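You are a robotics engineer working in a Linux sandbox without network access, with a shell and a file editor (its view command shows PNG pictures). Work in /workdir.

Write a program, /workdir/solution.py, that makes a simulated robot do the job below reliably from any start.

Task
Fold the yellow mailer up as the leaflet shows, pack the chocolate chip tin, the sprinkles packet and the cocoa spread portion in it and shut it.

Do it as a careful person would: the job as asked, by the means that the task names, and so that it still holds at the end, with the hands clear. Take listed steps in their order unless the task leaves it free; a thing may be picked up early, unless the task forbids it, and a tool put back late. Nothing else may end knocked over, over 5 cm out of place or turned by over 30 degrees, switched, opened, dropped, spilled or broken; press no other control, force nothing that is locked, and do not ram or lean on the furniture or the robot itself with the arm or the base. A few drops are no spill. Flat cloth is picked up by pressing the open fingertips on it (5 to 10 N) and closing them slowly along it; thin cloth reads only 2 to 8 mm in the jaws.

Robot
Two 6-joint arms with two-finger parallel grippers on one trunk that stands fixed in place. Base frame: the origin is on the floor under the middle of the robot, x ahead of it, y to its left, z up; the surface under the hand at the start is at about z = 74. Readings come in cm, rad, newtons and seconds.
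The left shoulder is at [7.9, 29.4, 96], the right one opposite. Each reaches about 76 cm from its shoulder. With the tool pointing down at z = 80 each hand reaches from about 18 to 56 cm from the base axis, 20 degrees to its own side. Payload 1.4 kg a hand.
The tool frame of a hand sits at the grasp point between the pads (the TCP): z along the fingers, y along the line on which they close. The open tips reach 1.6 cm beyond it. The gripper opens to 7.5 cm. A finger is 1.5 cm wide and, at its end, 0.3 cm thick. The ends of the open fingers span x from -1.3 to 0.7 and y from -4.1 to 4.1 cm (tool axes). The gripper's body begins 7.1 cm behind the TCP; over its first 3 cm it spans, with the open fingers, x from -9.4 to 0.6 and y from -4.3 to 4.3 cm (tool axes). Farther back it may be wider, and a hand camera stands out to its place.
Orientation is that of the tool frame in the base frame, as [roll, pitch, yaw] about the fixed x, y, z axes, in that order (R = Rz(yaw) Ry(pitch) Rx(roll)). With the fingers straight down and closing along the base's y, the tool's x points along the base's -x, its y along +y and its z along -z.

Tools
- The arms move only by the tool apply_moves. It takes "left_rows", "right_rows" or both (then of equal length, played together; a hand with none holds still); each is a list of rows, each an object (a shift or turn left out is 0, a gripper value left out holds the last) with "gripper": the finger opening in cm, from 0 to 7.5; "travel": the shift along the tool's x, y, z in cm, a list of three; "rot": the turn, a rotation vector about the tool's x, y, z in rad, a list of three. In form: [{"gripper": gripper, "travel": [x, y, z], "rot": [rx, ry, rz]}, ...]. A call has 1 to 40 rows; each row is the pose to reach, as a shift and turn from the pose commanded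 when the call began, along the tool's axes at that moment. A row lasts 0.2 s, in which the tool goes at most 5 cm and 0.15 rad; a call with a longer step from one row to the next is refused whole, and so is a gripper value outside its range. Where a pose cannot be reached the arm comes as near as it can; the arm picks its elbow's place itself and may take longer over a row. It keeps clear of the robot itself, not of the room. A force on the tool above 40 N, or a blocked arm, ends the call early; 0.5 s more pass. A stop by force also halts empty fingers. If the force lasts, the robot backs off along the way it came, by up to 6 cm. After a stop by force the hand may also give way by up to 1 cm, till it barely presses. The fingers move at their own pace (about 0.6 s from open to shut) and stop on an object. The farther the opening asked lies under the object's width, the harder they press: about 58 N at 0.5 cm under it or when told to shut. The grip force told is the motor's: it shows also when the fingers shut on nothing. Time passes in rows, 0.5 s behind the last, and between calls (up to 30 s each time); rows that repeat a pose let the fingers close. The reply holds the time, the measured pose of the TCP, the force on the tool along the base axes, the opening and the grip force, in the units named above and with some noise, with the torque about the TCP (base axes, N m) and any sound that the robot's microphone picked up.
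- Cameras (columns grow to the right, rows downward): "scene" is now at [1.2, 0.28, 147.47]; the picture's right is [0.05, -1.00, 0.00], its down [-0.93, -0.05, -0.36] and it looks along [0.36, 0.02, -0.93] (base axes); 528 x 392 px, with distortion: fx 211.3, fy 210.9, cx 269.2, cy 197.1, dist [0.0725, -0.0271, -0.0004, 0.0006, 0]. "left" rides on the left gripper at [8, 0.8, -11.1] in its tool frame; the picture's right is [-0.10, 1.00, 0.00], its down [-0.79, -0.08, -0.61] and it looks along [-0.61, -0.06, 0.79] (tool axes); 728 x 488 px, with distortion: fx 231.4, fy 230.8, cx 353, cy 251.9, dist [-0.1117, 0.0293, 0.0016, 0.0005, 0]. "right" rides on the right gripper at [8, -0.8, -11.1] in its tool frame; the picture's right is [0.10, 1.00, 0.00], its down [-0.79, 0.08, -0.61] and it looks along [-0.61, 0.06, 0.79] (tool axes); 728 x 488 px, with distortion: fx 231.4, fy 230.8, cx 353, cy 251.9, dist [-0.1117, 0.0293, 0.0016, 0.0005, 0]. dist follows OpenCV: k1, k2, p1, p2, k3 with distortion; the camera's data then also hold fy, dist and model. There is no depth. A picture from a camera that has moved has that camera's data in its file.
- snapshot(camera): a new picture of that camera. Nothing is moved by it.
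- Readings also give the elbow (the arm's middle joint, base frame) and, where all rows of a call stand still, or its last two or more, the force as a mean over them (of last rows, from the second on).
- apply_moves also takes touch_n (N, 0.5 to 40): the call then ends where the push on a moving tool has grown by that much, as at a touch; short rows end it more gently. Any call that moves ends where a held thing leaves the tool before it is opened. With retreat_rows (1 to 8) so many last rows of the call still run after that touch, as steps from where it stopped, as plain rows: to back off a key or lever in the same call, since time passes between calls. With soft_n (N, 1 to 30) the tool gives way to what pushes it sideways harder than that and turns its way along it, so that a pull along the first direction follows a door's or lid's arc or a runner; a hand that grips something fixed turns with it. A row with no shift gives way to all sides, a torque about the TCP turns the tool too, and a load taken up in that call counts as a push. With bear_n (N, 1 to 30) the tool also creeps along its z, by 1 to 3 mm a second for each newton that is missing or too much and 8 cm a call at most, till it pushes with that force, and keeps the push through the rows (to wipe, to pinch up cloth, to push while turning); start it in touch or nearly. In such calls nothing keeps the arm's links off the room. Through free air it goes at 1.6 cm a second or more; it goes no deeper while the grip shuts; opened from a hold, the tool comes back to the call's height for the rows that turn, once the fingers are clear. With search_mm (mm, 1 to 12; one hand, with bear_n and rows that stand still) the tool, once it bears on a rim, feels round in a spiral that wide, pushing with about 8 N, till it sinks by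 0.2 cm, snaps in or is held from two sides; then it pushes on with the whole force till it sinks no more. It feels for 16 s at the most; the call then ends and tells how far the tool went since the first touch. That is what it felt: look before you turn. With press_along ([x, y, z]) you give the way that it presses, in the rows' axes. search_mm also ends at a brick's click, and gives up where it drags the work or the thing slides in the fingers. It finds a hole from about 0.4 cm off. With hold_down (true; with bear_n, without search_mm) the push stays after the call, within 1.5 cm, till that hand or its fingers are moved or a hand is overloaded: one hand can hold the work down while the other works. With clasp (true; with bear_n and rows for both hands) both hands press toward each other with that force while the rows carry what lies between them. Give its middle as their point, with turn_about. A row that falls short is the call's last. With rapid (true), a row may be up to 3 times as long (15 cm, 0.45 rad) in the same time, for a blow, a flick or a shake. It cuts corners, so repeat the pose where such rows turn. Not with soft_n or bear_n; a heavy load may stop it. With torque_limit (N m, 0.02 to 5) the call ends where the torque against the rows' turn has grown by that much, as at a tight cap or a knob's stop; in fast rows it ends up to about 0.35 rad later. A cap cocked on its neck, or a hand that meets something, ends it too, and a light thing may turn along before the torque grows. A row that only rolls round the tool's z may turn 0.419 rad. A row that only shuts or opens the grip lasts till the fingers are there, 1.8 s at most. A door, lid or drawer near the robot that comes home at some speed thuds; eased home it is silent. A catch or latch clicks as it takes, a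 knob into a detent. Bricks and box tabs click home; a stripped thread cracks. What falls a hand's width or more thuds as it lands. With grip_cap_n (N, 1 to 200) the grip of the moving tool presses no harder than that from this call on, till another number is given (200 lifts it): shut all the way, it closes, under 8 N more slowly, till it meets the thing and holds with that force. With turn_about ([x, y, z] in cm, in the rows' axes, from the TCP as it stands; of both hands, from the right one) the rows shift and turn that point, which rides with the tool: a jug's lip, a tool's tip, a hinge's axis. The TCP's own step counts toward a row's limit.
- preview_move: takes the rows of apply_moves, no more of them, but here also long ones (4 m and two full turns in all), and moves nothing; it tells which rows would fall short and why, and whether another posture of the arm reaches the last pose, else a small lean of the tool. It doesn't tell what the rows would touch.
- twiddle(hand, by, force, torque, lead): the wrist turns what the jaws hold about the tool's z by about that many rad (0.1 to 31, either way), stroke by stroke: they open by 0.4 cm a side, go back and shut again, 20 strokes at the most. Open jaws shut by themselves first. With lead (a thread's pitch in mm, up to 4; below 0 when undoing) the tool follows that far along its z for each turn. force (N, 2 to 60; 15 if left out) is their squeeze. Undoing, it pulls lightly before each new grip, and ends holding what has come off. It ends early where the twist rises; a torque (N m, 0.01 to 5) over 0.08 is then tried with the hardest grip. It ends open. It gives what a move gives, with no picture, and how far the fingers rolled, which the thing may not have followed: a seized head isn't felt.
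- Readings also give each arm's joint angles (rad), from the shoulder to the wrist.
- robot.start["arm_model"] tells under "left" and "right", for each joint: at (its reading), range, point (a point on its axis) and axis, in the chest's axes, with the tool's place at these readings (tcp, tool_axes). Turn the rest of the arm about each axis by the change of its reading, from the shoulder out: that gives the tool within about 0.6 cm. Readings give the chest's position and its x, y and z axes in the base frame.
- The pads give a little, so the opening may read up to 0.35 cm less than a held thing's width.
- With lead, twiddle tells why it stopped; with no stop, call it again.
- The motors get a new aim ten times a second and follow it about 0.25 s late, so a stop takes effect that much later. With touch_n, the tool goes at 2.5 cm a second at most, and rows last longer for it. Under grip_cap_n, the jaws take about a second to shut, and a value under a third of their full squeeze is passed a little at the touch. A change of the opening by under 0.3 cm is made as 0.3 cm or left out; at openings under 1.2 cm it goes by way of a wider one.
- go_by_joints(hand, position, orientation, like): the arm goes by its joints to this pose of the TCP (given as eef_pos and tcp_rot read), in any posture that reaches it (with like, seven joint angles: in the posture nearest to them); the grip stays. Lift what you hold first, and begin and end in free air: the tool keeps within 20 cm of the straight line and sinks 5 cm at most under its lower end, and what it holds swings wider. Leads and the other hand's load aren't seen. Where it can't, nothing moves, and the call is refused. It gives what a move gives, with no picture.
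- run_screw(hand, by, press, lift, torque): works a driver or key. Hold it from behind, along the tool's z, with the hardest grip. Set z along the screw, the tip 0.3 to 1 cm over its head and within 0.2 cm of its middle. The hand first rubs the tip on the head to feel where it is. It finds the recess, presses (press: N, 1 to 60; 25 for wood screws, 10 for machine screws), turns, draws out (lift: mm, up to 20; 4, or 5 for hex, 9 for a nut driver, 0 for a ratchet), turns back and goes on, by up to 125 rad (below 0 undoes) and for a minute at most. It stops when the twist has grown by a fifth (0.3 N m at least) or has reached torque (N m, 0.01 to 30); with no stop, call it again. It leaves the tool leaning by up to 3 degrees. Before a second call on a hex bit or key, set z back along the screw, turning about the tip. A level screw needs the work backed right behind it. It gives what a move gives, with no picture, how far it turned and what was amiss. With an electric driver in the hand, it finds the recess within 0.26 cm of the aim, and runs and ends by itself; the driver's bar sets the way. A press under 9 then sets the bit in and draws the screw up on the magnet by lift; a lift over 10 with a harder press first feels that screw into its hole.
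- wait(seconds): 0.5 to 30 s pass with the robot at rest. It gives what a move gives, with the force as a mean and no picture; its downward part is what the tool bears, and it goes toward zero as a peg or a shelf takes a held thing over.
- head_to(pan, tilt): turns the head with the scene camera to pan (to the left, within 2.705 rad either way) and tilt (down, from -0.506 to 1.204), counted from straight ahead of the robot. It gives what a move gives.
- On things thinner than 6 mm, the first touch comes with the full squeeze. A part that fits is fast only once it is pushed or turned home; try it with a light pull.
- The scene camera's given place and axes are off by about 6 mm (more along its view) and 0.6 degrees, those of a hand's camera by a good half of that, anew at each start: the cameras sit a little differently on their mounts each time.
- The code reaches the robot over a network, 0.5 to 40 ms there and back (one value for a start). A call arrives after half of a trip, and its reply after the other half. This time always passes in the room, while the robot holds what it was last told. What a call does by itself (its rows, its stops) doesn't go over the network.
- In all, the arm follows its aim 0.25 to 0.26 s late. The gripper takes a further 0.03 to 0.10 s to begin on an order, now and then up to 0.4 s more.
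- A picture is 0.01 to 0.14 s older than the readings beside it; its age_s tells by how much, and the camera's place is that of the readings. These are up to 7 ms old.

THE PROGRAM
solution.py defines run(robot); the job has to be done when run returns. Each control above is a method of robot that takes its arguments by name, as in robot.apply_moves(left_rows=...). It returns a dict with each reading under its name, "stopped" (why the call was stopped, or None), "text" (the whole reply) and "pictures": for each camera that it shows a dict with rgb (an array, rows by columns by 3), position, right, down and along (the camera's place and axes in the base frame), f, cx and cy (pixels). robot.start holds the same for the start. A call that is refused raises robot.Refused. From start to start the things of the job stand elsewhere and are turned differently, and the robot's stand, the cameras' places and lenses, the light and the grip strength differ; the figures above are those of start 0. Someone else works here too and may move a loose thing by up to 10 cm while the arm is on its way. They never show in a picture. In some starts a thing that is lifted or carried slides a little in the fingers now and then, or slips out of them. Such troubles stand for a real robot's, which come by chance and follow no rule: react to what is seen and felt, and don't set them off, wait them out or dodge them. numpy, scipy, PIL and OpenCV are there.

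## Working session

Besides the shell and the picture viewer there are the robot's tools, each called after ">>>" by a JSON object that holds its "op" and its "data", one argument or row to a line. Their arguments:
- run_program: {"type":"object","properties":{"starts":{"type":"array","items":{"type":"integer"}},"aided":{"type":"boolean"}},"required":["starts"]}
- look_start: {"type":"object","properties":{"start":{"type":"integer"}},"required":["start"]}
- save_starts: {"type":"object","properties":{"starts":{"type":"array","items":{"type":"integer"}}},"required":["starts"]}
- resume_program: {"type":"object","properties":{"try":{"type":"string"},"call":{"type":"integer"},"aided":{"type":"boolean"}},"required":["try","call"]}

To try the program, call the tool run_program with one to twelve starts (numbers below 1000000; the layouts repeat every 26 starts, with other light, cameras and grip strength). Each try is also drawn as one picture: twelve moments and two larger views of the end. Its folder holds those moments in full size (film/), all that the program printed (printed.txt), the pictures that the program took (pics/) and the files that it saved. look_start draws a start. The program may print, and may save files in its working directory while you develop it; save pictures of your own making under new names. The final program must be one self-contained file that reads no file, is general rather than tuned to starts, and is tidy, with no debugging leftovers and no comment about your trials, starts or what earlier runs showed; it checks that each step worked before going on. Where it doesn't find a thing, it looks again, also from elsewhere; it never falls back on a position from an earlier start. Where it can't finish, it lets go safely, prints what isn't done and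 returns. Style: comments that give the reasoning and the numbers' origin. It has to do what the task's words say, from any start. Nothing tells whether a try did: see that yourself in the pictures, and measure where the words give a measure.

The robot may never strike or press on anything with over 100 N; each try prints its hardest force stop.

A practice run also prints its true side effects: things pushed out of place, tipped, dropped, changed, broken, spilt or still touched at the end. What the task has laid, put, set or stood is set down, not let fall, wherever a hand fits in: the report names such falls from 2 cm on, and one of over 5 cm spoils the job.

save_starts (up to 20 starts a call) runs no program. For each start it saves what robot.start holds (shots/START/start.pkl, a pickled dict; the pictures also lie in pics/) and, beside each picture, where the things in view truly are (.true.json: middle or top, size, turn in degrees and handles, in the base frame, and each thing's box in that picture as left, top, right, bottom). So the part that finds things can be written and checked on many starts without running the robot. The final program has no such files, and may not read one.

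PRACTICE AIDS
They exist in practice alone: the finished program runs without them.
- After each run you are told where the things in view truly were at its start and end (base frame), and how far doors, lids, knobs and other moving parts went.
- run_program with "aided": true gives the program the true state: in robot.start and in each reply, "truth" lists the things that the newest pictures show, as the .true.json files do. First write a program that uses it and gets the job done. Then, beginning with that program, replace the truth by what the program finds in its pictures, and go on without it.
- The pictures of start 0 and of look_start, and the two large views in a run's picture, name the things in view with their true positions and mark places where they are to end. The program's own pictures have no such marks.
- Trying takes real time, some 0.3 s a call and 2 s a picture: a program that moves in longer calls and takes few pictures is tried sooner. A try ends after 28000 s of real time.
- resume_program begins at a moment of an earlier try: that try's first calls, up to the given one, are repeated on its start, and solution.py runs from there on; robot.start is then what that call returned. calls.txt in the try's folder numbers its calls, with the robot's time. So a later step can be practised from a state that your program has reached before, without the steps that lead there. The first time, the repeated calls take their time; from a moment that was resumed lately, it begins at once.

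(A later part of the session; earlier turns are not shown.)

>>> {"op": "run_program", "data": {
  "starts": [212,213,214,215,216,217,218,219,220,221,222,223]
}}

```text
start 212: the program ran to its end; ended at 954 s after 832 calls; force stops 0; side effects: none; picture: runs/088_start212/film.png
truly, at the start (base frame, cm): yellow mailer middle [42.9, 2.3, 74.1], turned -93.0 degrees; chocolate chip tin middle [49.0, -20.5, 75.1], turned -142.0 degrees; yellow mailer inside top [43.3, 2.3, 74.2], turned -93.0 degrees; sprinkles packet middle [42.1, -30.5, 75.0], turned 30.0 degrees; cocoa spread portion middle [40.4, 35.1, 74.9], turned -142.0 degrees; yellow mailer left front ear middle [35.1, 14.6, 74.1], turned to -0.0 degrees (shut 90.0, open 0.0); yellow mailer left wall top middle [43.8, 18.1, 74.1], turned to 0.0 degrees (shut 90.0, open 0.0); yellow mailer left outer wall middle [43.6, 14.9, 74.1], turned to -0.0 degrees (shut 90.0, open 0.0); yellow mailer left inner wall middle [44.0, 21.3, 74.1], turned to 0.0 degrees (shut 90.0, open 0.0); yellow mailer front wall middle [34.3, 2.8, 74.1], turned to 0.0 degrees (shut 90.0, open 0.0); yellow mailer left back ear middle [52.0, 13.6, 74.1], turned to 0.0 degrees (shut 90.0, open 0.0); yellow mailer back wall middle [51.5, 1.8, 74.1], turned to -0.0 degrees (shut 90.0, open 0.0); yellow mailer left lid wing middle [60.7, 12.3, 74.1], turned to 0.0 degrees (shut 90.0, open 0.0); yellow mailer right front ear middle [33.8, -9.0, 74.1], turned to -0.0 degrees (shut 90.0, open 0.0); yellow mailer right outer wall middle [42.2, -10.2, 74.1], turned to -0.0 degrees (shut 90.0, open 0.0); yellow mailer lid middle [60.0, 1.4, 74.1], turned to -0.0 degrees (shut 90.0, open 0.0)
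truly, at the end (base frame, cm): spacer ring middle [33.8, 71.0, 75.1], turned -90.0 degrees; yellow mailer left wall top middle [41.8, 10.4, 80.1], turned to 88.7 degrees (shut 90.0, open 0.0); hand tracker middle [60.8, -60.5, 80.2], turned -90.0 degrees; yellow mailer left outer wall middle [41.8, 10.6, 77.1], turned to 89.6 degrees (shut 90.0, open 0.0); yellow mailer right wall top middle [41.0, -8.3, 80.1], turned to 93.5 degrees (shut 90.0, open 0.0); yellow mailer left inner wall middle [41.8, 10.1, 77.2], turned to 91.0 degrees (shut 90.0, open 0.0); red tracker dock middle [60.8, -60.5, 76.9], turned -90.0 degrees; yellow mailer right outer wall middle [41.0, -8.6, 77.1], turned to 89.6 degrees (shut 90.0, open 0.0); yellow mailer right inner wall middle [41.0, -8.1, 77.1], turned to 86.3 degrees (shut 90.0, open 0.0); yellow mailer right lid wing middle [41.0, -7.5, 77.6], turned to 94.2 degrees (shut 90.0, open 0.0); spacer ring middle [33.8, 78.5, 75.1], turned -90.0 degrees; medium tier middle [46.3, 77.0, 75.5], turned -90.0 degrees
truly, parts that move: yellow mailer left front ear turns from 90 (shut) to 0 (open) degrees: -0 at the start, -11.9 to 152.9 on the way, 89.5 at the end; yellow mailer left wall top turns from 90 (shut) to 0 (open) degrees: 0 at the start, -0.1 to 99.8 on the way, 88.7 at the end; yellow mailer left outer wall turns from 90 (shut) to 0 (open) degrees: -0 at the start, -0.2 to 90.4 on the way, 89.6 at the end; yellow mailer left inner wall turns from 90 (shut) to 0 (open) degrees: 0 at the start, 0 to 102.7 on the way, 91 at the end; yellow mailer front wall turns from 90 (shut) to 0 (open) degrees: 0 at the start, 0 to 143.7 on the way, 89.2 at the end; yellow mailer left back ear turns from 90 (shut) to 0 (open) degrees: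 0 at the start, -25 to 159.3 on the way, 89.5 at the end; yellow mailer back wall turns from 90 (shut) to 0 (open) degrees: -0 at the start, -0.1 to 159.2 on the way, 91.2 at the end; yellow mailer left lid wing turns from 90 (shut) to 0 (open) degrees: 0 at the start, 0 to 166.9 on the way, 95.7 at the end

start 213: the program ran to its end; ended at 895 s after 793 calls; force stops 0; side effects: none; picture: runs/088_start213/film.png
truly, at the start (base frame, cm): yellow mailer middle [45.2, -12.5, 74.1], turned -130.0 degrees; chocolate chip tin middle [40.0, -37.1, 75.1], turned -74.0 degrees; yellow mailer inside top [45.5, -12.8, 74.2], turned -130.0 degrees; sprinkles packet middle [47.2, -47.3, 75.0], turned 29.0 degrees; cocoa spread portion middle [56.8, 27.8, 74.9], turned -4.0 degrees; yellow mailer right inner wall middle [33.0, -27.1, 74.1], turned to -0.0 degrees (shut 90.0, open 0.0); yellow mailer right wall top middle [35.0, -24.6, 74.1], turned to -0.0 degrees (shut 90.0, open 0.0); yellow mailer right outer wall middle [37.1, -22.2, 74.1], turned to -0.0 degrees (shut 90.0, open 0.0); yellow mailer front wall middle [38.6, -7.0, 74.1], turned to 0.0 degrees (shut 90.0, open 0.0); yellow mailer right front ear middle [31.1, -16.1, 74.1], turned to -0.0 degrees (shut 90.0, open 0.0); yellow mailer right back ear middle [44.1, -27.0, 74.1], turned to 0.0 degrees (shut 90.0, open 0.0); yellow mailer left front ear middle [46.3, 2.0, 74.1], turned to -0.0 degrees (shut 90.0, open 0.0); yellow mailer right lid wing middle [51.4, -32.0, 74.1], turned to 0.0 degrees (shut 90.0, open 0.0); yellow mailer back wall middle [51.8, -18.0, 74.1], turned to -0.0 degrees (shut 90.0, open 0.0); yellow mailer left outer wall middle [53.3, -2.8, 74.1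], turned to -0.0 degrees (shut 90.0, open 0.0); yellow mailer left wall top middle [55.4, -0.4, 74.1], turned to 0.0 degrees (shut 90.0, open 0.0)
truly, at the end (base frame, cm): spacer ring middle [38.8, 61.0, 75.1], turned -90.0 degrees; spacer ring middle [38.8, 68.5, 75.1], turned -90.0 degrees; yellow mailer left wall top middle [41.3, 9.6, 80.1], turned to 87.6 degrees (shut 90.0, open 0.0); yellow mailer right wall top middle [40.8, -9.1, 80.1], turned to 91.8 degrees (shut 90.0, open 0.0); medium tier middle [51.3, 67.0, 75.5], turned -90.0 degrees; yellow mailer left outer wall middle [41.4, 9.8, 77.1], turned to 89.6 degrees (shut 90.0, open 0.0); yellow mailer right outer wall middle [40.8, -9.4, 77.1], turned to 89.6 degrees (shut 90.0, open 0.0); yellow mailer left inner wall middle [41.3, 9.3, 77.2], turned to 92.0 degrees (shut 90.0, open 0.0); yellow mailer right inner wall middle [40.8, -8.9, 77.1], turned to 88.1 degrees (shut 90.0, open 0.0); yellow mailer right lid wing middle [40.7, -8.4, 77.6], turned to 92.7 degrees (shut 90.0, open 0.0); spacer ring middle [38.8, 76.0, 75.1], turned -90.0 degrees
truly, parts that move: yellow mailer right inner wall turns from 90 (shut) to 0 (open) degrees: -0 at the start, -0 to 103.7 on the way, 88.1 at the end; yellow mailer right wall top turns from 90 (shut) to 0 (open) degrees: -0 at the start, -0.2 to 101.8 on the way, 91.8 at the end; yellow mailer right outer wall turns from 90 (shut) to 0 (open) degrees: -0 at the start, -0 to 90.5 on the way, 89.6 at the end; yellow mailer front wall turns from 90 (shut) to 0 (open) degrees: 0 at the start, 0 to 141.7 on the way, 89.2 at the end; yellow mailer right front ear turns from 90 (shut) to 0 (open) degrees: -0 at the start, -8 to 156.5 on the way, 89.5 at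 the end; yellow mailer right back ear turns from 90 (shut) to 0 (open) degrees: 0 at the start, -49.5 to 171.9 on the way, 89.5 at the end; yellow mailer left front ear turns from 90 (shut) to 0 (open) degrees: -0 at the start, -8 to 156 on the way, 89.5 at the end; yellow mailer right lid wing turns from 90 (shut) to 0 (open) degrees: 0 at the start, -0.5 to 166.3 on the way, 92.7 at the end

start 214: the program ran to its end; ended at 904 s after 772 calls; force stops 0; side effects: none; picture: runs/088_start214/film.png
truly, at the start (base frame, cm): yellow mailer middle [46.2, 19.1, 74.1], turned -93.0 degrees; chocolate chip tin middle [41.1, -17.7, 75.1], turned -37.0 degrees; yellow mailer inside top [46.6, 19.1, 74.2], turned -93.0 degrees; sprinkles packet middle [53.4, -8.6, 75.0], turned 103.0 degrees; cocoa spread portion middle [54.7, 49.7, 74.9], turned 1.0 degrees; yellow mailer right front ear middle [37.1, 7.8, 74.1], turned to -0.0 degrees (shut 90.0, open 0.0); yellow mailer right inner wall middle [45.1, 0.1, 74.1], turned to 0.0 degrees (shut 90.0, open 0.0); yellow mailer right wall top middle [45.3, 3.3, 74.1], turned to 0.0 degrees (shut 90.0, open 0.0); yellow mailer left front ear middle [38.5, 31.4, 74.1], turned to -0.0 degrees (shut 90.0, open 0.0); yellow mailer front wall middle [37.7, 19.6, 74.1], turned to 0.0 degrees (shut 90.0, open 0.0); yellow mailer right outer wall middle [45.5, 6.5, 74.1], turned to -0.0 degrees (shut 90.0, open 0.0); yellow mailer left outer wall middle [47.0, 31.7, 74.1], turned to -0.0 degrees (shut 90.0, open 0.0); yellow mailer left wall top middle [47.1, 34.9, 74.1], turned to 0.0 degrees (shut 90.0, open 0.0); yellow mailer left inner wall middle [47.3, 38.1, 74.1], turned to 0.0 degrees (shut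 90.0, open 0.0); yellow mailer right back ear middle [54.0, 6.8, 74.1], turned to 0.0 degrees (shut 90.0, open 0.0); yellow mailer left back ear middle [55.3, 30.4, 74.1], turned to 0.0 degrees (shut 90.0, open 0.0)
truly, at the end (base frame, cm): yellow mailer right wall top middle [40.9, -9.2, 80.1], turned to 86.7 degrees (shut 90.0, open 0.0); yellow mailer left wall top middle [42.1, 9.6, 80.1], turned to 87.1 degrees (shut 90.0, open 0.0); yellow mailer right outer wall middle [40.9, -9.4, 77.1], turned to 89.6 degrees (shut 90.0, open 0.0); yellow mailer left outer wall middle [42.2, 9.8, 77.1], turned to 89.6 degrees (shut 90.0, open 0.0); yellow mailer right inner wall middle [40.9, -8.9, 77.2], turned to 92.6 degrees (shut 90.0, open 0.0); yellow mailer left inner wall middle [42.1, 9.3, 77.2], turned to 92.2 degrees (shut 90.0, open 0.0); hand tracker middle [70.8, -50.5, 80.2], turned -90.0 degrees
truly, parts that move: yellow mailer right front ear turns from 90 (shut) to 0 (open) degrees: -0 at the start, -7.1 to 165.3 on the way, 89.5 at the end; yellow mailer right inner wall turns from 90 (shut) to 0 (open) degrees: 0 at the start, 0 to 108.3 on the way, 92.6 at the end; yellow mailer right wall top turns from 90 (shut) to 0 (open) degrees: 0 at the start, -0.2 to 102.5 on the way, 86.7 at the end; yellow mailer left front ear turns from 90 (shut) to 0 (open) degrees: -0 at the start, -7.1 to 151.2 on the way, 89.5 at the end; yellow mailer front wall turns from 90 (shut) to 0 (open) degrees: 0 at the start, 0 to 141.3 on the way, 89.2 at the end; yellow mailer right outer wall turns from 90 (shut) to 0 (open) degrees: -0 at the start, -0 to 90.4 on the way, 89.6 at the end; yellow mailer left outer wall turns from 90 (shut) to 0 (open) degrees: -0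 at the start, -0.1 to 90.4 on the way, 89.6 at the end; yellow mailer left wall top turns from 90 (shut) to 0 (open) degrees: 0 at the start, 0 to 96.6 on the way, 87.1 at the end

start 215: the program ran to its end; ended at 970 s after 853 calls; force stops 0; side effects: none; picture: runs/088_start215/film.png
truly, at the start (base frame, cm): yellow mailer middle [45.1, 14.0, 74.1], turned -119.0 degrees; chocolate chip tin middle [36.2, -18.3, 75.1], turned 15.0 degrees; yellow mailer inside top [45.5, 13.8, 74.2], turned -119.0 degrees; sprinkles packet middle [33.4, -10.3, 75.0], turned 59.0 degrees; cocoa spread portion middle [44.0, 37.3, 74.9], turned 9.0 degrees; yellow mailer right inner wall middle [36.0, -2.7, 74.1], turned to 0.0 degrees (shut 90.0, open 0.0); yellow mailer right wall top middle [37.5, 0.1, 74.1], turned to 0.0 degrees (shut 90.0, open 0.0); yellow mailer right front ear middle [32.1, 7.7, 74.1], turned to 0.0 degrees (shut 90.0, open 0.0); yellow mailer right outer wall middle [39.1, 2.9, 74.1], turned to 0.0 degrees (shut 90.0, open 0.0); yellow mailer front wall middle [37.6, 18.1, 74.1], turned to 0.0 degrees (shut 90.0, open 0.0); yellow mailer right back ear middle [46.9, -0.5, 74.1], turned to -0.0 degrees (shut 90.0, open 0.0); yellow mailer left front ear middle [43.4, 28.4, 74.1], turned to 0.0 degrees (shut 90.0, open 0.0); yellow mailer right lid wing middle [55.0, -4.0, 74.1], turned to 0.0 degrees (shut 90.0, open 0.0); yellow mailer left outer wall middle [51.2, 25.0, 74.1], turned to -0.0 degrees (shut 90.0, open 0.0); yellow mailer back wall middle [52.7, 9.8, 74.1], turned to 0.0 degrees (shut 90.0, open 0.0); yellow mailer left wall top middle [52.7, 27.8, 74.1], turned to 0.0 degrees (shut 90.0, open 0.0)
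truly, at the end (base frame, cm): hand tracker middle [60.8, -55.5, 80.2], turned -90.0 degrees; yellow mailer left wall top middle [42.4, 10.3, 80.1], turned to 88.2 degrees (shut 90.0, open 0.0); red tracker dock middle [60.8, -55.5, 76.9], turned -90.0 degrees; yellow mailer right wall top middle [40.6, -8.3, 80.1], turned to 86.8 degrees (shut 90.0, open 0.0); yellow mailer left outer wall middle [42.4, 10.6, 77.1], turned to 89.6 degrees (shut 90.0, open 0.0); yellow mailer left inner wall middle [42.4, 10.1, 77.2], turned to 91.6 degrees (shut 90.0, open 0.0); yellow mailer left lid wing middle [42.3, 9.6, 77.6], turned to 94.2 degrees (shut 90.0, open 0.0); yellow mailer right outer wall middle [40.6, -8.5, 77.1], turned to 89.6 degrees (shut 90.0, open 0.0); yellow mailer right inner wall middle [40.6, -8.1, 77.2], turned to 93.0 degrees (shut 90.0, open 0.0); spacer ring middle [33.8, 76.0, 75.1], turned -90.0 degrees; hand tracker middle [60.8, -67.5, 80.2], turned -90.0 degrees; yellow tracker dock middle [60.8, -67.5, 76.9], turned -90.0 degrees
truly, parts that move: yellow mailer right inner wall turns from 90 (shut) to 0 (open) degrees: 0 at the start, 0 to 108.5 on the way, 93 at the end; yellow mailer right wall top turns from 90 (shut) to 0 (open) degrees: 0 at the start, -0.3 to 100 on the way, 86.8 at the end; yellow mailer right front ear turns from 90 (shut) to 0 (open) degrees: 0 at the start, -6.4 to 161.3 on the way, 89.5 at the end; yellow mailer right outer wall turns from 90 (shut) to 0 (open) degrees: 0 at the start, 0 to 90.4 on the way, 89.6 at the end; yellow mailer front wall turns from 90 (shut) to 0 (open) degrees: 0 at the start, 0 to 140.9 on the way, 89.2 at the end; yellow mailer right back ear turns from 90 (shut) to 0 (open) degrees: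 -0 at the start, -54.9 to 171.8 on the way, 89.6 at the end; yellow mailer left front ear turns from 90 (shut) to 0 (open) degrees: 0 at the start, -6.4 to 155.9 on the way, 89.5 at the end; yellow mailer right lid wing turns from 90 (shut) to 0 (open) degrees: 0 at the start, -0.1 to 169.1 on the way, 95.2 at the end

start 216: the program ran to its end; ended at 927 s after 815 calls; force stops 0; side effects: none; picture: runs/088_start216/film.png
truly, at the start (base frame, cm): yellow mailer middle [39.4, 11.4, 74.1], turned -107.0 degrees; chocolate chip tin middle [44.9, -18.3, 75.1], turned -42.0 degrees; yellow mailer inside top [39.7, 11.2, 74.2], turned -107.0 degrees; sprinkles packet middle [63.8, -24.7, 75.0], turned 116.0 degrees; cocoa spread portion middle [42.9, 41.3, 74.9], turned -165.0 degrees; yellow mailer right inner wall middle [33.9, -6.8, 74.1], turned to 0.0 degrees (shut 90.0, open 0.0); yellow mailer right wall top middle [34.8, -3.8, 74.1], turned to 0.0 degrees (shut 90.0, open 0.0); yellow mailer left front ear middle [34.7, 25.1, 74.1], turned to -0.0 degrees (shut 90.0, open 0.0); yellow mailer right outer wall middle [35.7, -0.7, 74.1], turned to -0.0 degrees (shut 90.0, open 0.0); yellow mailer front wall middle [31.2, 13.8, 74.1], turned to 0.0 degrees (shut 90.0, open 0.0); yellow mailer left outer wall middle [43.0, 23.4, 74.1], turned to -0.0 degrees (shut 90.0, open 0.0); yellow mailer right front ear middle [27.9, 2.5, 74.1], turned to -0.0 degrees (shut 90.0, open 0.0); yellow mailer right back ear middle [44.0, -2.4, 74.1], turned to 0.0 degrees (shut 90.0, open 0.0); yellow mailer left wall top middle [43.9, 26.5, 74.1], turned to 0.0 degrees (shut 90.0, open 0.0); yellow mailer left inner wall middle [44.8, 29.6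, 74.1], turned to 0.0 degrees (shut 90.0, open 0.0); yellow mailer left back ear middle [50.8, 20.2, 74.1], turned to 0.0 degrees (shut 90.0, open 0.0)
truly, at the end (base frame, cm): hand tracker middle [60.8, -55.5, 80.2], turned -90.0 degrees; red tracker dock middle [60.8, -55.5, 76.9], turned -90.0 degrees; yellow mailer right wall top middle [40.9, -9.5, 80.1], turned to 87.1 degrees (shut 90.0, open 0.0); yellow mailer left wall top middle [42.2, 9.2, 80.1], turned to 85.2 degrees (shut 90.0, open 0.0); yellow mailer right outer wall middle [40.9, -9.8, 77.1], turned to 89.6 degrees (shut 90.0, open 0.0); yellow mailer left outer wall middle [42.2, 9.4, 77.1], turned to 89.6 degrees (shut 90.0, open 0.0); yellow mailer right inner wall middle [41.0, -9.3, 77.2], turned to 92.8 degrees (shut 90.0, open 0.0); yellow mailer left inner wall middle [42.1, 8.9, 77.2], turned to 94.1 degrees (shut 90.0, open 0.0); spacer ring middle [33.8, 76.0, 75.1], turned -90.0 degrees; hand tracker middle [60.8, -67.5, 80.2], turned -90.0 degrees; yellow tracker dock middle [60.8, -67.5, 76.9], turned -90.0 degrees
truly, parts that move: yellow mailer right inner wall turns from 90 (shut) to 0 (open) degrees: 0 at the start, 0 to 108.2 on the way, 92.8 at the end; yellow mailer right wall top turns from 90 (shut) to 0 (open) degrees: 0 at the start, -0.2 to 103.2 on the way, 87.1 at the end; yellow mailer left front ear turns from 90 (shut) to 0 (open) degrees: -0 at the start, -8 to 156.5 on the way, 89.5 at the end; yellow mailer right outer wall turns from 90 (shut) to 0 (open) degrees: -0 at the start, -0 to 90.4 on the way, 89.6 at the end; yellow mailer front wall turns from 90 (shut) to 0 (open) degrees: 0 at the start, 0 to 141.7 on the way, 89.2 at the end; yellow mailer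 left outer wall turns from 90 (shut) to 0 (open) degrees: -0 at the start, -0 to 90.4 on the way, 89.6 at the end; yellow mailer right front ear turns from 90 (shut) to 0 (open) degrees: -0 at the start, -8 to 158.1 on the way, 89.5 at the end; yellow mailer right back ear turns from 90 (shut) to 0 (open) degrees: 0 at the start, -41.8 to 163.2 on the way, 89.5 at the end

start 217: the program ran to its end; ended at 963 s after 845 calls; force stops 0; side effects: none; picture: runs/088_start217/film.png
truly, at the start (base frame, cm): yellow mailer middle [53.4, 5.2, 74.1], turned 39.0 degrees; chocolate chip tin middle [64.8, -13.2, 75.1], turned 2.0 degrees; yellow mailer inside top [53.2, 5.5, 74.2], turned 39.0 degrees; sprinkles packet middle [47.8, -22.1, 75.0], turned -26.0 degrees; cocoa spread portion middle [61.6, 29.9, 74.9], turned -148.0 degrees; yellow mailer left lid wing middle [34.0, 11.6, 74.1], turned to 0.0 degrees (shut 90.0, open 0.0); yellow mailer lid middle [42.6, 18.4, 74.1], turned to -0.0 degrees (shut 90.0, open 0.0); yellow mailer tuck flap middle [37.5, 24.8, 74.1], turned to 0.0 degrees (shut 90.0, open 0.0); yellow mailer left back ear middle [39.0, 4.3, 74.1], turned to 0.0 degrees (shut 90.0, open 0.0); yellow mailer back wall middle [48.0, 11.9, 74.1], turned to -0.0 degrees (shut 90.0, open 0.0); yellow mailer left inner wall middle [38.7, -6.8, 74.1], turned to -0.0 degrees (shut 90.0, open 0.0); yellow mailer left wall top middle [41.2, -4.8, 74.1], turned to -0.0 degrees (shut 90.0, open 0.0); yellow mailer left outer wall middle [43.7, -2.8, 74.1], turned to -0.0 degrees (shut 90.0, open 0.0); yellow mailer right lid wing middle [51.1, 25.5, 74.1], turned to 0.0 degrees (shut 90.0, open 0.0); yellow mailer left front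 ear middle [49.6, -8.8, 74.1], turned to -0.0 degrees (shut 90.0, open 0.0); yellow mailer right back ear middle [57.2, 19.2, 74.1], turned to 0.0 degrees (shut 90.0, open 0.0)
truly, at the end (base frame, cm): yellow mailer right wall top middle [43.8, -9.1, 80.1], turned to 87.4 degrees (shut 90.0, open 0.0); yellow mailer left wall top middle [45.1, 9.6, 80.1], turned to 86.0 degrees (shut 90.0, open 0.0); yellow mailer right outer wall middle [43.8, -9.3, 77.1], turned to 89.6 degrees (shut 90.0, open 0.0); yellow mailer left outer wall middle [45.1, 9.8, 77.1], turned to 89.6 degrees (shut 90.0, open 0.0); yellow mailer right inner wall middle [43.8, -8.8, 77.2], turned to 92.5 degrees (shut 90.0, open 0.0); yellow mailer left inner wall middle [45.1, 9.3, 77.2], turned to 93.7 degrees (shut 90.0, open 0.0); spacer ring middle [48.8, 76.0, 75.1], turned -90.0 degrees
truly, parts that move: yellow mailer left lid wing turns from 90 (shut) to 0 (open) degrees: 0 at the start, 0 to 164.7 on the way, 94.2 at the end; yellow mailer lid turns from 90 (shut) to 0 (open) degrees: -0 at the start, -2.8 to 90.9 on the way, 90.9 at the end; yellow mailer tuck flap turns from 90 (shut) to 0 (open) degrees: 0 at the start, -0.9 to 114.7 on the way, 88.6 at the end; yellow mailer left back ear turns from 90 (shut) to 0 (open) degrees: 0 at the start, -21.6 to 159.3 on the way, 89.5 at the end; yellow mailer back wall turns from 90 (shut) to 0 (open) degrees: -0 at the start, -0.2 to 157.4 on the way, 91.2 at the end; yellow mailer left inner wall turns from 90 (shut) to 0 (open) degrees: -0 at the start, -0 to 106.5 on the way, 93.7 at the end; yellow mailer left wall top turns from 90 (shut) to 0 (open) degrees: -0 at the start, -0 to 100.1 on the way, 86 at the end; yellow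 mailer left outer wall turns from 90 (shut) to 0 (open) degrees: -0 at the start, -0.1 to 90.4 on the way, 89.6 at the end

start 218: the program ran to its end; ended at 942 s after 810 calls; force stops 0; side effects: none; picture: runs/088_start218/film.png
truly, at the start (base frame, cm): yellow mailer middle [38.8, -6.1, 74.1], turned -126.0 degrees; chocolate chip tin middle [62.6, -35.1, 75.1], turned -177.0 degrees; yellow mailer inside top [39.1, -6.3, 74.2], turned -126.0 degrees; sprinkles packet middle [50.1, -40.6, 75.0], turned 71.0 degrees; cocoa spread portion middle [43.1, 20.0, 74.9], turned 152.0 degrees; yellow mailer front wall middle [31.9, -1.0, 74.1], turned to 0.0 degrees (shut 90.0, open 0.0); yellow mailer left front ear middle [38.9, 8.4, 74.1], turned to -0.0 degrees (shut 90.0, open 0.0); yellow mailer right front ear middle [25.0, -10.6, 74.1], turned to -0.0 degrees (shut 90.0, open 0.0); yellow mailer right inner wall middle [27.5, -21.4, 74.1], turned to 0.0 degrees (shut 90.0, open 0.0); yellow mailer right wall top middle [29.4, -18.9, 74.1], turned to 0.0 degrees (shut 90.0, open 0.0); yellow mailer left outer wall middle [46.2, 4.1, 74.1], turned to -0.0 degrees (shut 90.0, open 0.0); yellow mailer right outer wall middle [31.3, -16.3, 74.1], turned to -0.0 degrees (shut 90.0, open 0.0); yellow mailer right back ear middle [38.6, -20.6, 74.1], turned to 0.0 degrees (shut 90.0, open 0.0); yellow mailer left wall top middle [48.1, 6.7, 74.1], turned to 0.0 degrees (shut 90.0, open 0.0); yellow mailer left inner wall middle [50.0, 9.2, 74.1], turned to 0.0 degrees (shut 90.0, open 0.0); yellow mailer right lid wing middle [46.1, -25.2, 74.1], turned to 0.0 degrees (shut 90.0, open 0.0)
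truly, at the end (base frame, cm): spacer ring middle [33.8, 66.0, 75.1], turned -90.0 degrees; yellow mailer left wall top middle [41.9, 9.5, 80.1], turned to 86.0 degrees (shut 90.0, open 0.0); yellow mailer right wall top middle [41.1, -9.2, 80.1], turned to 90.0 degrees (shut 90.0, open 0.0); spacer ring middle [33.8, 73.5, 75.1], turned -90.0 degrees; yellow mailer right outer wall middle [41.1, -9.4, 77.1], turned to 89.6 degrees (shut 90.0, open 0.0); yellow mailer left outer wall middle [41.9, 9.8, 77.1], turned to 89.6 degrees (shut 90.0, open 0.0); medium tier middle [46.3, 72.0, 75.5], turned -90.0 degrees; yellow mailer left inner wall middle [41.8, 9.3, 77.2], turned to 93.7 degrees (shut 90.0, open 0.0); yellow mailer right inner wall middle [41.1, -8.9, 77.2], turned to 89.8 degrees (shut 90.0, open 0.0); hand tracker middle [60.8, -65.5, 80.2], turned -90.0 degrees; red tracker dock middle [60.8, -65.5, 76.9], turned -90.0 degrees; spacer ring middle [33.8, 81.0, 75.1], turned -90.0 degrees
truly, parts that move: yellow mailer front wall turns from 90 (shut) to 0 (open) degrees: 0 at the start, 0 to 143.7 on the way, 89.3 at the end; yellow mailer left front ear turns from 90 (shut) to 0 (open) degrees: -0 at the start, -12 to 149.1 on the way, 89.5 at the end; yellow mailer right front ear turns from 90 (shut) to 0 (open) degrees: -0 at the start, -12 to 160.1 on the way, 89.5 at the end; yellow mailer right inner wall turns from 90 (shut) to 0 (open) degrees: 0 at the start, 0 to 103.1 on the way, 89.8 at the end; yellow mailer right wall top turns from 90 (shut) to 0 (open) degrees: 0 at the start, -0.3 to 100.4 on the way, 90 at the end; yellow mailer left outer wall turns from 90 (shut) to 0 (open) degrees: -0 at the start, -0.1 to 90.4 on the way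, 89.6 at the end; yellow mailer right outer wall turns from 90 (shut) to 0 (open) degrees: -0 at the start, -0 to 90.4 on the way, 89.6 at the end; yellow mailer right back ear turns from 90 (shut) to 0 (open) degrees: 0 at the start, -56.8 to 165 on the way, 89.5 at the end

start 219: the program ran to its end; ended at 953 s after 847 calls; force stops 0; side effects: none; picture: runs/088_start219/film.png
truly, at the start (base frame, cm): yellow mailer middle [45.5, 17.1, 74.1], turned -149.0 degrees; chocolate chip tin middle [44.7, -16.3, 75.1], turned 58.0 degrees; yellow mailer inside top [45.7, 16.8, 74.2], turned -149.0 degrees; sprinkles packet middle [36.0, -6.3, 75.0], turned 112.0 degrees; cocoa spread portion middle [44.6, 41.9, 74.9], turned 153.0 degrees; yellow mailer front wall middle [41.1, 24.5, 74.1], turned to 0.0 degrees (shut 90.0, open 0.0); yellow mailer right front ear middle [31.0, 18.4, 74.1], turned to -0.0 degrees (shut 90.0, open 0.0); yellow mailer right lid wing middle [44.7, -3.3, 74.1], turned to 0.0 degrees (shut 90.0, open 0.0); yellow mailer right back ear middle [39.6, 3.8, 74.1], turned to 0.0 degrees (shut 90.0, open 0.0); yellow mailer right inner wall middle [29.1, 7.4, 74.1], turned to -0.0 degrees (shut 90.0, open 0.0); yellow mailer right wall top middle [31.8, 9.1, 74.1], turned to -0.0 degrees (shut 90.0, open 0.0); yellow mailer left front ear middle [51.3, 30.4, 74.1], turned to -0.0 degrees (shut 90.0, open 0.0); yellow mailer right outer wall middle [34.6, 10.7, 74.1], turned to -0.0 degrees (shut 90.0, open 0.0); yellow mailer lid middle [54.1, 2.4, 74.1], turned to -0.0 degrees (shut 90.0, open 0.0); yellow mailer left outer wall middle [56.3, 23.5, 74.1], turned to -0.0 degrees (shut 90.0, open 0.0); yellow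 mailer back wall middle [49.8, 9.7, 74.1], turned to -0.0 degrees (shut 90.0, open 0.0)
truly, at the end (base frame, cm): yellow mailer left wall top middle [41.8, 9.6, 80.1], turned to 88.2 degrees (shut 90.0, open 0.0); yellow mailer right wall top middle [41.1, -9.1, 80.1], turned to 95.2 degrees (shut 90.0, open 0.0); yellow mailer left outer wall middle [41.8, 9.8, 77.1], turned to 89.6 degrees (shut 90.0, open 0.0); yellow mailer left inner wall middle [41.8, 9.3, 77.2], turned to 91.1 degrees (shut 90.0, open 0.0); yellow mailer right outer wall middle [41.1, -9.4, 77.1], turned to 89.6 degrees (shut 90.0, open 0.0); yellow mailer right inner wall middle [41.1, -8.9, 77.1], turned to 84.5 degrees (shut 90.0, open 0.0); hand tracker middle [65.8, -55.5, 80.2], turned -90.0 degrees; yellow mailer right lid wing middle [41.0, -8.3, 77.6], turned to 94.8 degrees (shut 90.0, open 0.0); spacer ring middle [38.8, 76.0, 75.1], turned -90.0 degrees; red tracker dock middle [65.8, -55.5, 76.9], turned -90.0 degrees
truly, parts that move: yellow mailer front wall turns from 90 (shut) to 0 (open) degrees: 0 at the start, 0 to 141.9 on the way, 89.2 at the end; yellow mailer right front ear turns from 90 (shut) to 0 (open) degrees: -0 at the start, -8.4 to 158.1 on the way, 89.5 at the end; yellow mailer right lid wing turns from 90 (shut) to 0 (open) degrees: 0 at the start, -0.2 to 171.3 on the way, 94.8 at the end; yellow mailer right back ear turns from 90 (shut) to 0 (open) degrees: 0 at the start, -47.7 to 170 on the way, 89.5 at the end; yellow mailer right inner wall turns from 90 (shut) to 0 (open) degrees: -0 at the start, -0 to 108.4 on the way, 84.5 at the end; yellow mailer right wall top turns from 90 (shut) to 0 (open) degrees: -0 at the start, -0.2 to 98 on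 the way, 95.2 at the end; yellow mailer left front ear turns from 90 (shut) to 0 (open) degrees: -0 at the start, -8.4 to 156.3 on the way, 89.5 at the end; yellow mailer right outer wall turns from 90 (shut) to 0 (open) degrees: -0 at the start, -0.1 to 90.4 on the way, 89.6 at the end

start 220: the program ran to its end; ended at 926 s after 792 calls; force stops 0; side effects: none; picture: runs/088_start220/film.png
truly, at the start (base frame, cm): yellow mailer middle [43.1, 13.3, 74.1], turned -99.0 degrees; chocolate chip tin middle [35.9, -16.0, 75.1], turned 55.0 degrees; yellow mailer inside top [43.5, 13.2, 74.2], turned -99.0 degrees; sprinkles packet middle [46.5, -22.1, 75.0], turned -143.0 degrees; cocoa spread portion middle [43.7, 45.3, 74.9], turned 34.0 degrees; yellow mailer right inner wall middle [40.0, -5.4, 74.1], turned to 0.0 degrees (shut 90.0, open 0.0); yellow mailer right wall top middle [40.5, -2.3, 74.1], turned to 0.0 degrees (shut 90.0, open 0.0); yellow mailer right front ear middle [32.9, 3.0, 74.1], turned to -0.0 degrees (shut 90.0, open 0.0); yellow mailer right outer wall middle [41.1, 0.9, 74.1], turned to -0.0 degrees (shut 90.0, open 0.0); yellow mailer right back ear middle [49.5, 0.3, 74.1], turned to 0.0 degrees (shut 90.0, open 0.0); yellow mailer front wall middle [34.7, 14.7, 74.1], turned to 0.0 degrees (shut 90.0, open 0.0); yellow mailer left front ear middle [36.8, 26.3, 74.1], turned to -0.0 degrees (shut 90.0, open 0.0); yellow mailer left outer wall middle [45.2, 25.7, 74.1], turned to -0.0 degrees (shut 90.0, open 0.0); yellow mailer right lid wing middle [58.3, -0.4, 74.1], turned to 0.0 degrees (shut 90.0, open 0.0); yellow mailer left wall top middle [45.7, 28.9, 74.1], turned to 0.0 degrees (shut 90.0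, open 0.0); yellow mailer back wall middle [51.6, 11.9, 74.1], turned to -0.0 degrees (shut 90.0, open 0.0)
truly, at the end (base frame, cm): yellow mailer left wall top middle [42.7, 9.9, 80.1], turned to 87.0 degrees (shut 90.0, open 0.0); yellow mailer right wall top middle [40.9, -8.8, 80.1], turned to 87.2 degrees (shut 90.0, open 0.0); yellow mailer left outer wall middle [42.7, 10.1, 77.1], turned to 89.6 degrees (shut 90.0, open 0.0); yellow mailer right outer wall middle [40.9, -9.0, 77.1], turned to 89.6 degrees (shut 90.0, open 0.0); yellow mailer left inner wall middle [42.7, 9.6, 77.2], turned to 92.7 degrees (shut 90.0, open 0.0); yellow mailer right inner wall middle [40.9, -8.5, 77.2], turned to 92.7 degrees (shut 90.0, open 0.0); hand tracker middle [65.8, -55.5, 80.2], turned -90.0 degrees; spacer ring middle [38.8, 76.0, 75.1], turned -90.0 degrees; red tracker dock middle [65.8, -55.5, 76.9], turned -90.0 degrees
truly, parts that move: yellow mailer right inner wall turns from 90 (shut) to 0 (open) degrees: 0 at the start, 0 to 108.6 on the way, 92.7 at the end; yellow mailer right wall top turns from 90 (shut) to 0 (open) degrees: 0 at the start, -0.2 to 99.1 on the way, 87.2 at the end; yellow mailer right front ear turns from 90 (shut) to 0 (open) degrees: -0 at the start, -6.3 to 160.1 on the way, 89.5 at the end; yellow mailer right outer wall turns from 90 (shut) to 0 (open) degrees: -0 at the start, -0 to 90.4 on the way, 89.6 at the end; yellow mailer right back ear turns from 90 (shut) to 0 (open) degrees: 0 at the start, -54.8 to 164.6 on the way, 89.5 at the end; yellow mailer front wall turns from 90 (shut) to 0 (open) degrees: 0 at the start, 0 to 140.9 on the way, 89.2 at the end; yellow mailer left front ear turns from 90 (shut) to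 0 (open) degrees: -0 at the start, -6.3 to 156.9 on the way, 89.5 at the end; yellow mailer left outer wall turns from 90 (shut) to 0 (open) degrees: -0 at the start, -0.2 to 90.4 on the way, 89.6 at the end

start 221: the program ran to its end; ended at 934 s after 783 calls; force stops 0; side effects: none; picture: runs/088_start221/film.png
truly, at the start (base frame, cm): yellow mailer middle [47.9, -6.1, 74.1], turned 22.0 degrees; chocolate chip tin middle [39.0, -34.2, 75.1], turned -176.0 degrees; yellow mailer inside top [47.7, -5.7, 74.2], turned 22.0 degrees; sprinkles packet middle [60.7, -26.2, 75.0], turned 64.0 degrees; cocoa spread portion middle [36.9, 41.5, 74.9], turned 164.0 degrees; yellow mailer left lid wing middle [31.2, 5.7, 74.1], turned to 0.0 degrees (shut 90.0, open 0.0); yellow mailer tuck flap middle [38.4, 17.3, 74.1], turned to -0.0 degrees (shut 90.0, open 0.0); yellow mailer left front ear middle [40.1, -18.4, 74.1], turned to -0.0 degrees (shut 90.0, open 0.0); yellow mailer left inner wall middle [30.3, -13.2, 74.1], turned to -0.0 degrees (shut 90.0, open 0.0); yellow mailer lid middle [41.5, 9.7, 74.1], turned to -0.0 degrees (shut 90.0, open 0.0); yellow mailer left wall top middle [33.2, -12.0, 74.1], turned to -0.0 degrees (shut 90.0, open 0.0); yellow mailer left outer wall middle [36.2, -10.8, 74.1], turned to -0.0 degrees (shut 90.0, open 0.0); yellow mailer left back ear middle [33.8, -2.7, 74.1], turned to 0.0 degrees (shut 90.0, open 0.0); yellow mailer back wall middle [44.7, 1.9, 74.1], turned to -0.0 degrees (shut 90.0, open 0.0); yellow mailer right lid wing middle [51.6, 14.0, 74.1], turned to 0.0 degrees (shut 90.0, open 0.0); yellow mailer front wall middle [51.1, -14.1, 74.1], turned to 0.0 degrees (shut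 90.0, open 0.0)
truly, at the end (base frame, cm): yellow mailer left wall top middle [42.4, 10.4, 80.1], turned to 89.1 degrees (shut 90.0, open 0.0); yellow mailer left outer wall middle [42.4, 10.6, 77.1], turned to 89.6 degrees (shut 90.0, open 0.0); yellow mailer right wall top middle [42.5, -8.3, 80.1], turned to 86.7 degrees (shut 90.0, open 0.0); yellow mailer left inner wall middle [42.4, 10.2, 77.2], turned to 90.7 degrees (shut 90.0, open 0.0); yellow mailer right outer wall middle [42.5, -8.6, 77.1], turned to 89.6 degrees (shut 90.0, open 0.0); hand tracker middle [65.8, -55.5, 80.2], turned -90.0 degrees; yellow mailer right inner wall middle [42.5, -8.1, 77.2], turned to 93.2 degrees (shut 90.0, open 0.0); spacer ring middle [38.8, 76.0, 75.1], turned -90.0 degrees; red tracker dock middle [65.8, -55.5, 76.9], turned -90.0 degrees
truly, parts that move: yellow mailer left lid wing turns from 90 (shut) to 0 (open) degrees: 0 at the start, 0 to 172 on the way, 98.8 at the end; yellow mailer tuck flap turns from 90 (shut) to 0 (open) degrees: -0 at the start, -2 to 113.9 on the way, 88.6 at the end; yellow mailer left front ear turns from 90 (shut) to 0 (open) degrees: -0 at the start, -10.5 to 153.9 on the way, 89.5 at the end; yellow mailer left inner wall turns from 90 (shut) to 0 (open) degrees: -0 at the start, -0 to 103.3 on the way, 90.7 at the end; yellow mailer lid turns from 90 (shut) to 0 (open) degrees: -0 at the start, -1.1 to 91 on the way, 90.9 at the end; yellow mailer left wall top turns from 90 (shut) to 0 (open) degrees: -0 at the start, -0 to 102.2 on the way, 89.1 at the end; yellow mailer left outer wall turns from 90 (shut) to 0 (open) degrees: -0 at the start, -0.1 to 90.4 on the way, 89.6 at the end; yellow mailer left back ear turns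 from 90 (shut) to 0 (open) degrees: 0 at the start, -23.7 to 156.1 on the way, 89.5 at the end

start 222: the program ran to its end; ended at 947 s after 833 calls; force stops 0; side effects: none; picture: runs/088_start222/film.png
truly, at the start (base frame, cm): yellow mailer middle [41.3, 7.1, 74.1], turned -92.0 degrees; chocolate chip tin middle [46.7, -20.6, 75.1], turned -16.0 degrees; yellow mailer inside top [41.7, 7.1, 74.2], turned -92.0 degrees; sprinkles packet middle [63.6, -26.5, 75.0], turned 45.0 degrees; cocoa spread portion middle [65.9, 34.0, 74.9], turned 125.0 degrees; yellow mailer left front ear middle [33.4, 19.2, 74.1], turned to -0.0 degrees (shut 90.0, open 0.0); yellow mailer left outer wall middle [41.9, 19.7, 74.1], turned to -0.0 degrees (shut 90.0, open 0.0); yellow mailer front wall middle [32.8, 7.4, 74.1], turned to 0.0 degrees (shut 90.0, open 0.0); yellow mailer left wall top middle [42.0, 22.9, 74.1], turned to 0.0 degrees (shut 90.0, open 0.0); yellow mailer left inner wall middle [42.1, 26.1, 74.1], turned to 0.0 degrees (shut 90.0, open 0.0); yellow mailer left back ear middle [50.3, 18.5, 74.1], turned to 0.0 degrees (shut 90.0, open 0.0); yellow mailer back wall middle [49.9, 6.7, 74.1], turned to -0.0 degrees (shut 90.0, open 0.0); yellow mailer right front ear middle [32.4, -4.4, 74.1], turned to -0.0 degrees (shut 90.0, open 0.0); yellow mailer right outer wall middle [40.8, -5.5, 74.1], turned to -0.0 degrees (shut 90.0, open 0.0); yellow mailer left lid wing middle [59.0, 17.3, 74.1], turned to 0.0 degrees (shut 90.0, open 0.0); yellow mailer lid middle [58.4, 6.3, 74.1], turned to -0.0 degrees (shut 90.0, open 0.0)
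truly, at the end (base frame, cm): yellow mailer left wall top middle [41.7, 8.9, 80.1], turned to 84.8 degrees (shut 90.0, open 0.0); yellow mailer right wall top middle [41.5, -9.8, 80.1], turned to 90.3 degrees (shut 90.0, open 0.0); hand tracker middle [65.8, -50.5, 80.2], turned -90.0 degrees; yellow mailer left outer wall middle [41.7, 9.2, 77.1], turned to 89.6 degrees (shut 90.0, open 0.0); yellow mailer right outer wall middle [41.5, -10.0, 77.1], turned to 89.6 degrees (shut 90.0, open 0.0); yellow mailer left inner wall middle [41.7, 8.7, 77.2], turned to 94.9 degrees (shut 90.0, open 0.0); yellow mailer right inner wall middle [41.5, -9.6, 77.1], turned to 89.5 degrees (shut 90.0, open 0.0); red tracker dock middle [65.8, -50.5, 76.9], turned -90.0 degrees; hand tracker middle [65.8, -62.5, 80.2], turned -90.0 degrees
truly, parts that move: yellow mailer left front ear turns from 90 (shut) to 0 (open) degrees: -0 at the start, -3.7 to 161.5 on the way, 89.5 at the end; yellow mailer left outer wall turns from 90 (shut) to 0 (open) degrees: -0 at the start, -0 to 90.4 on the way, 89.6 at the end; yellow mailer front wall turns from 90 (shut) to 0 (open) degrees: 0 at the start, 0 to 139.3 on the way, 89.2 at the end; yellow mailer left wall top turns from 90 (shut) to 0 (open) degrees: 0 at the start, 0 to 93.8 on the way, 84.8 at the end; yellow mailer left inner wall turns from 90 (shut) to 0 (open) degrees: 0 at the start, 0 to 107 on the way, 94.9 at the end; yellow mailer left back ear turns from 90 (shut) to 0 (open) degrees: 0 at the start, -45.9 to 156.1 on the way, 89.5 at the end; yellow mailer back wall turns from 90 (shut) to 0 (open) degrees: -0 at the start, -0.1 to 157 on the way, 91.2 at the end; yellow mailer right front ear turns from 90 (shut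) to 0 (open) degrees: -0 at the start, -3.7 to 166.5 on the way, 89.5 at the end

start 223: the program ran to its end; ended at 934 s after 822 calls; force stops 0; side effects: none; picture: runs/088_start223/film.png
truly, at the start (base frame, cm): yellow mailer middle [37.2, 1.2, 74.1], turned -66.0 degrees; chocolate chip tin middle [46.8, -27.8, 75.1], turned 84.0 degrees; yellow mailer inside top [37.5, 1.4, 74.2], turned -66.0 degrees; sprinkles packet middle [57.4, -20.3, 75.0], turned 140.0 degrees; cocoa spread portion middle [56.3, 27.4, 74.9], turned -164.0 degrees; yellow mailer right front ear middle [34.2, -13.0, 74.1], turned to -0.0 degrees (shut 90.0, open 0.0); yellow mailer right inner wall middle [44.8, -16.2, 74.1], turned to 0.0 degrees (shut 90.0, open 0.0); yellow mailer right wall top middle [43.5, -13.3, 74.1], turned to 0.0 degrees (shut 90.0, open 0.0); yellow mailer right outer wall middle [42.2, -10.3, 74.1], turned to -0.0 degrees (shut 90.0, open 0.0); yellow mailer left front ear middle [24.7, 8.6, 74.1], turned to -0.0 degrees (shut 90.0, open 0.0); yellow mailer front wall middle [29.3, -2.2, 74.1], turned to 0.0 degrees (shut 90.0, open 0.0); yellow mailer left outer wall middle [32.1, 12.7, 74.1], turned to -0.0 degrees (shut 90.0, open 0.0); yellow mailer left wall top middle [30.8, 15.7, 74.1], turned to 0.0 degrees (shut 90.0, open 0.0); yellow mailer right back ear middle [49.6, -6.2, 74.1], turned to 0.0 degrees (shut 90.0, open 0.0); yellow mailer left inner wall middle [29.5, 18.6, 74.1], turned to 0.0 degrees (shut 90.0, open 0.0); yellow mailer left back ear middle [40.1, 15.4, 74.1], turned to 0.0 degrees (shut 90.0, open 0.0)
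truly, at the end (base frame, cm): hand tracker middle [60.8, -55.5, 80.2], turned -90.0 degrees; yellow mailer left wall top middle [41.1, 9.7, 80.1], turned to 86.7 degrees (shut 90.0, open 0.0); red tracker dock middle [60.8, -55.5, 76.9], turned -90.0 degrees; yellow mailer right wall top middle [40.4, -9.0, 80.1], turned to 87.2 degrees (shut 90.0, open 0.0); yellow mailer left outer wall middle [41.1, 10.0, 77.1], turned to 89.6 degrees (shut 90.0, open 0.0); yellow mailer left inner wall middle [41.1, 9.5, 77.2], turned to 93.0 degrees (shut 90.0, open 0.0); yellow mailer right outer wall middle [40.4, -9.2, 77.1], turned to 89.6 degrees (shut 90.0, open 0.0); yellow mailer right inner wall middle [40.4, -8.7, 77.2], turned to 92.7 degrees (shut 90.0, open 0.0); spacer ring middle [33.8, 76.0, 75.1], turned -90.0 degrees; hand tracker middle [60.8, -67.5, 80.2], turned -90.0 degrees; yellow tracker dock middle [60.8, -67.5, 76.9], turned -90.0 degrees
truly, parts that move: yellow mailer right front ear turns from 90 (shut) to 0 (open) degrees: -0 at the start, -10.3 to 155.5 on the way, 89.5 at the end; yellow mailer right inner wall turns from 90 (shut) to 0 (open) degrees: 0 at the start, 0 to 108.1 on the way, 92.7 at the end; yellow mailer right wall top turns from 90 (shut) to 0 (open) degrees: 0 at the start, -0.2 to 101.6 on the way, 87.2 at the end; yellow mailer right outer wall turns from 90 (shut) to 0 (open) degrees: -0 at the start, -0 to 90.4 on the way, 89.6 at the end; yellow mailer left front ear turns from 90 (shut) to 0 (open) degrees: -0 at the start, -10.3 to 153.4 on the way, 89.5 at the end; yellow mailer front wall turns from 90 (shut) to 0 (open) degrees: 0 at the start, 0 to 142.9 on the way, 89.2 at the end; yellow mailer left outer wall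 turns from 90 (shut) to 0 (open) degrees: -0 at the start, -0.2 to 90.4 on the way, 89.6 at the end; yellow mailer left wall top turns from 90 (shut) to 0 (open) degrees: 0 at the start, 0 to 97 on the way, 86.7 at the end
```

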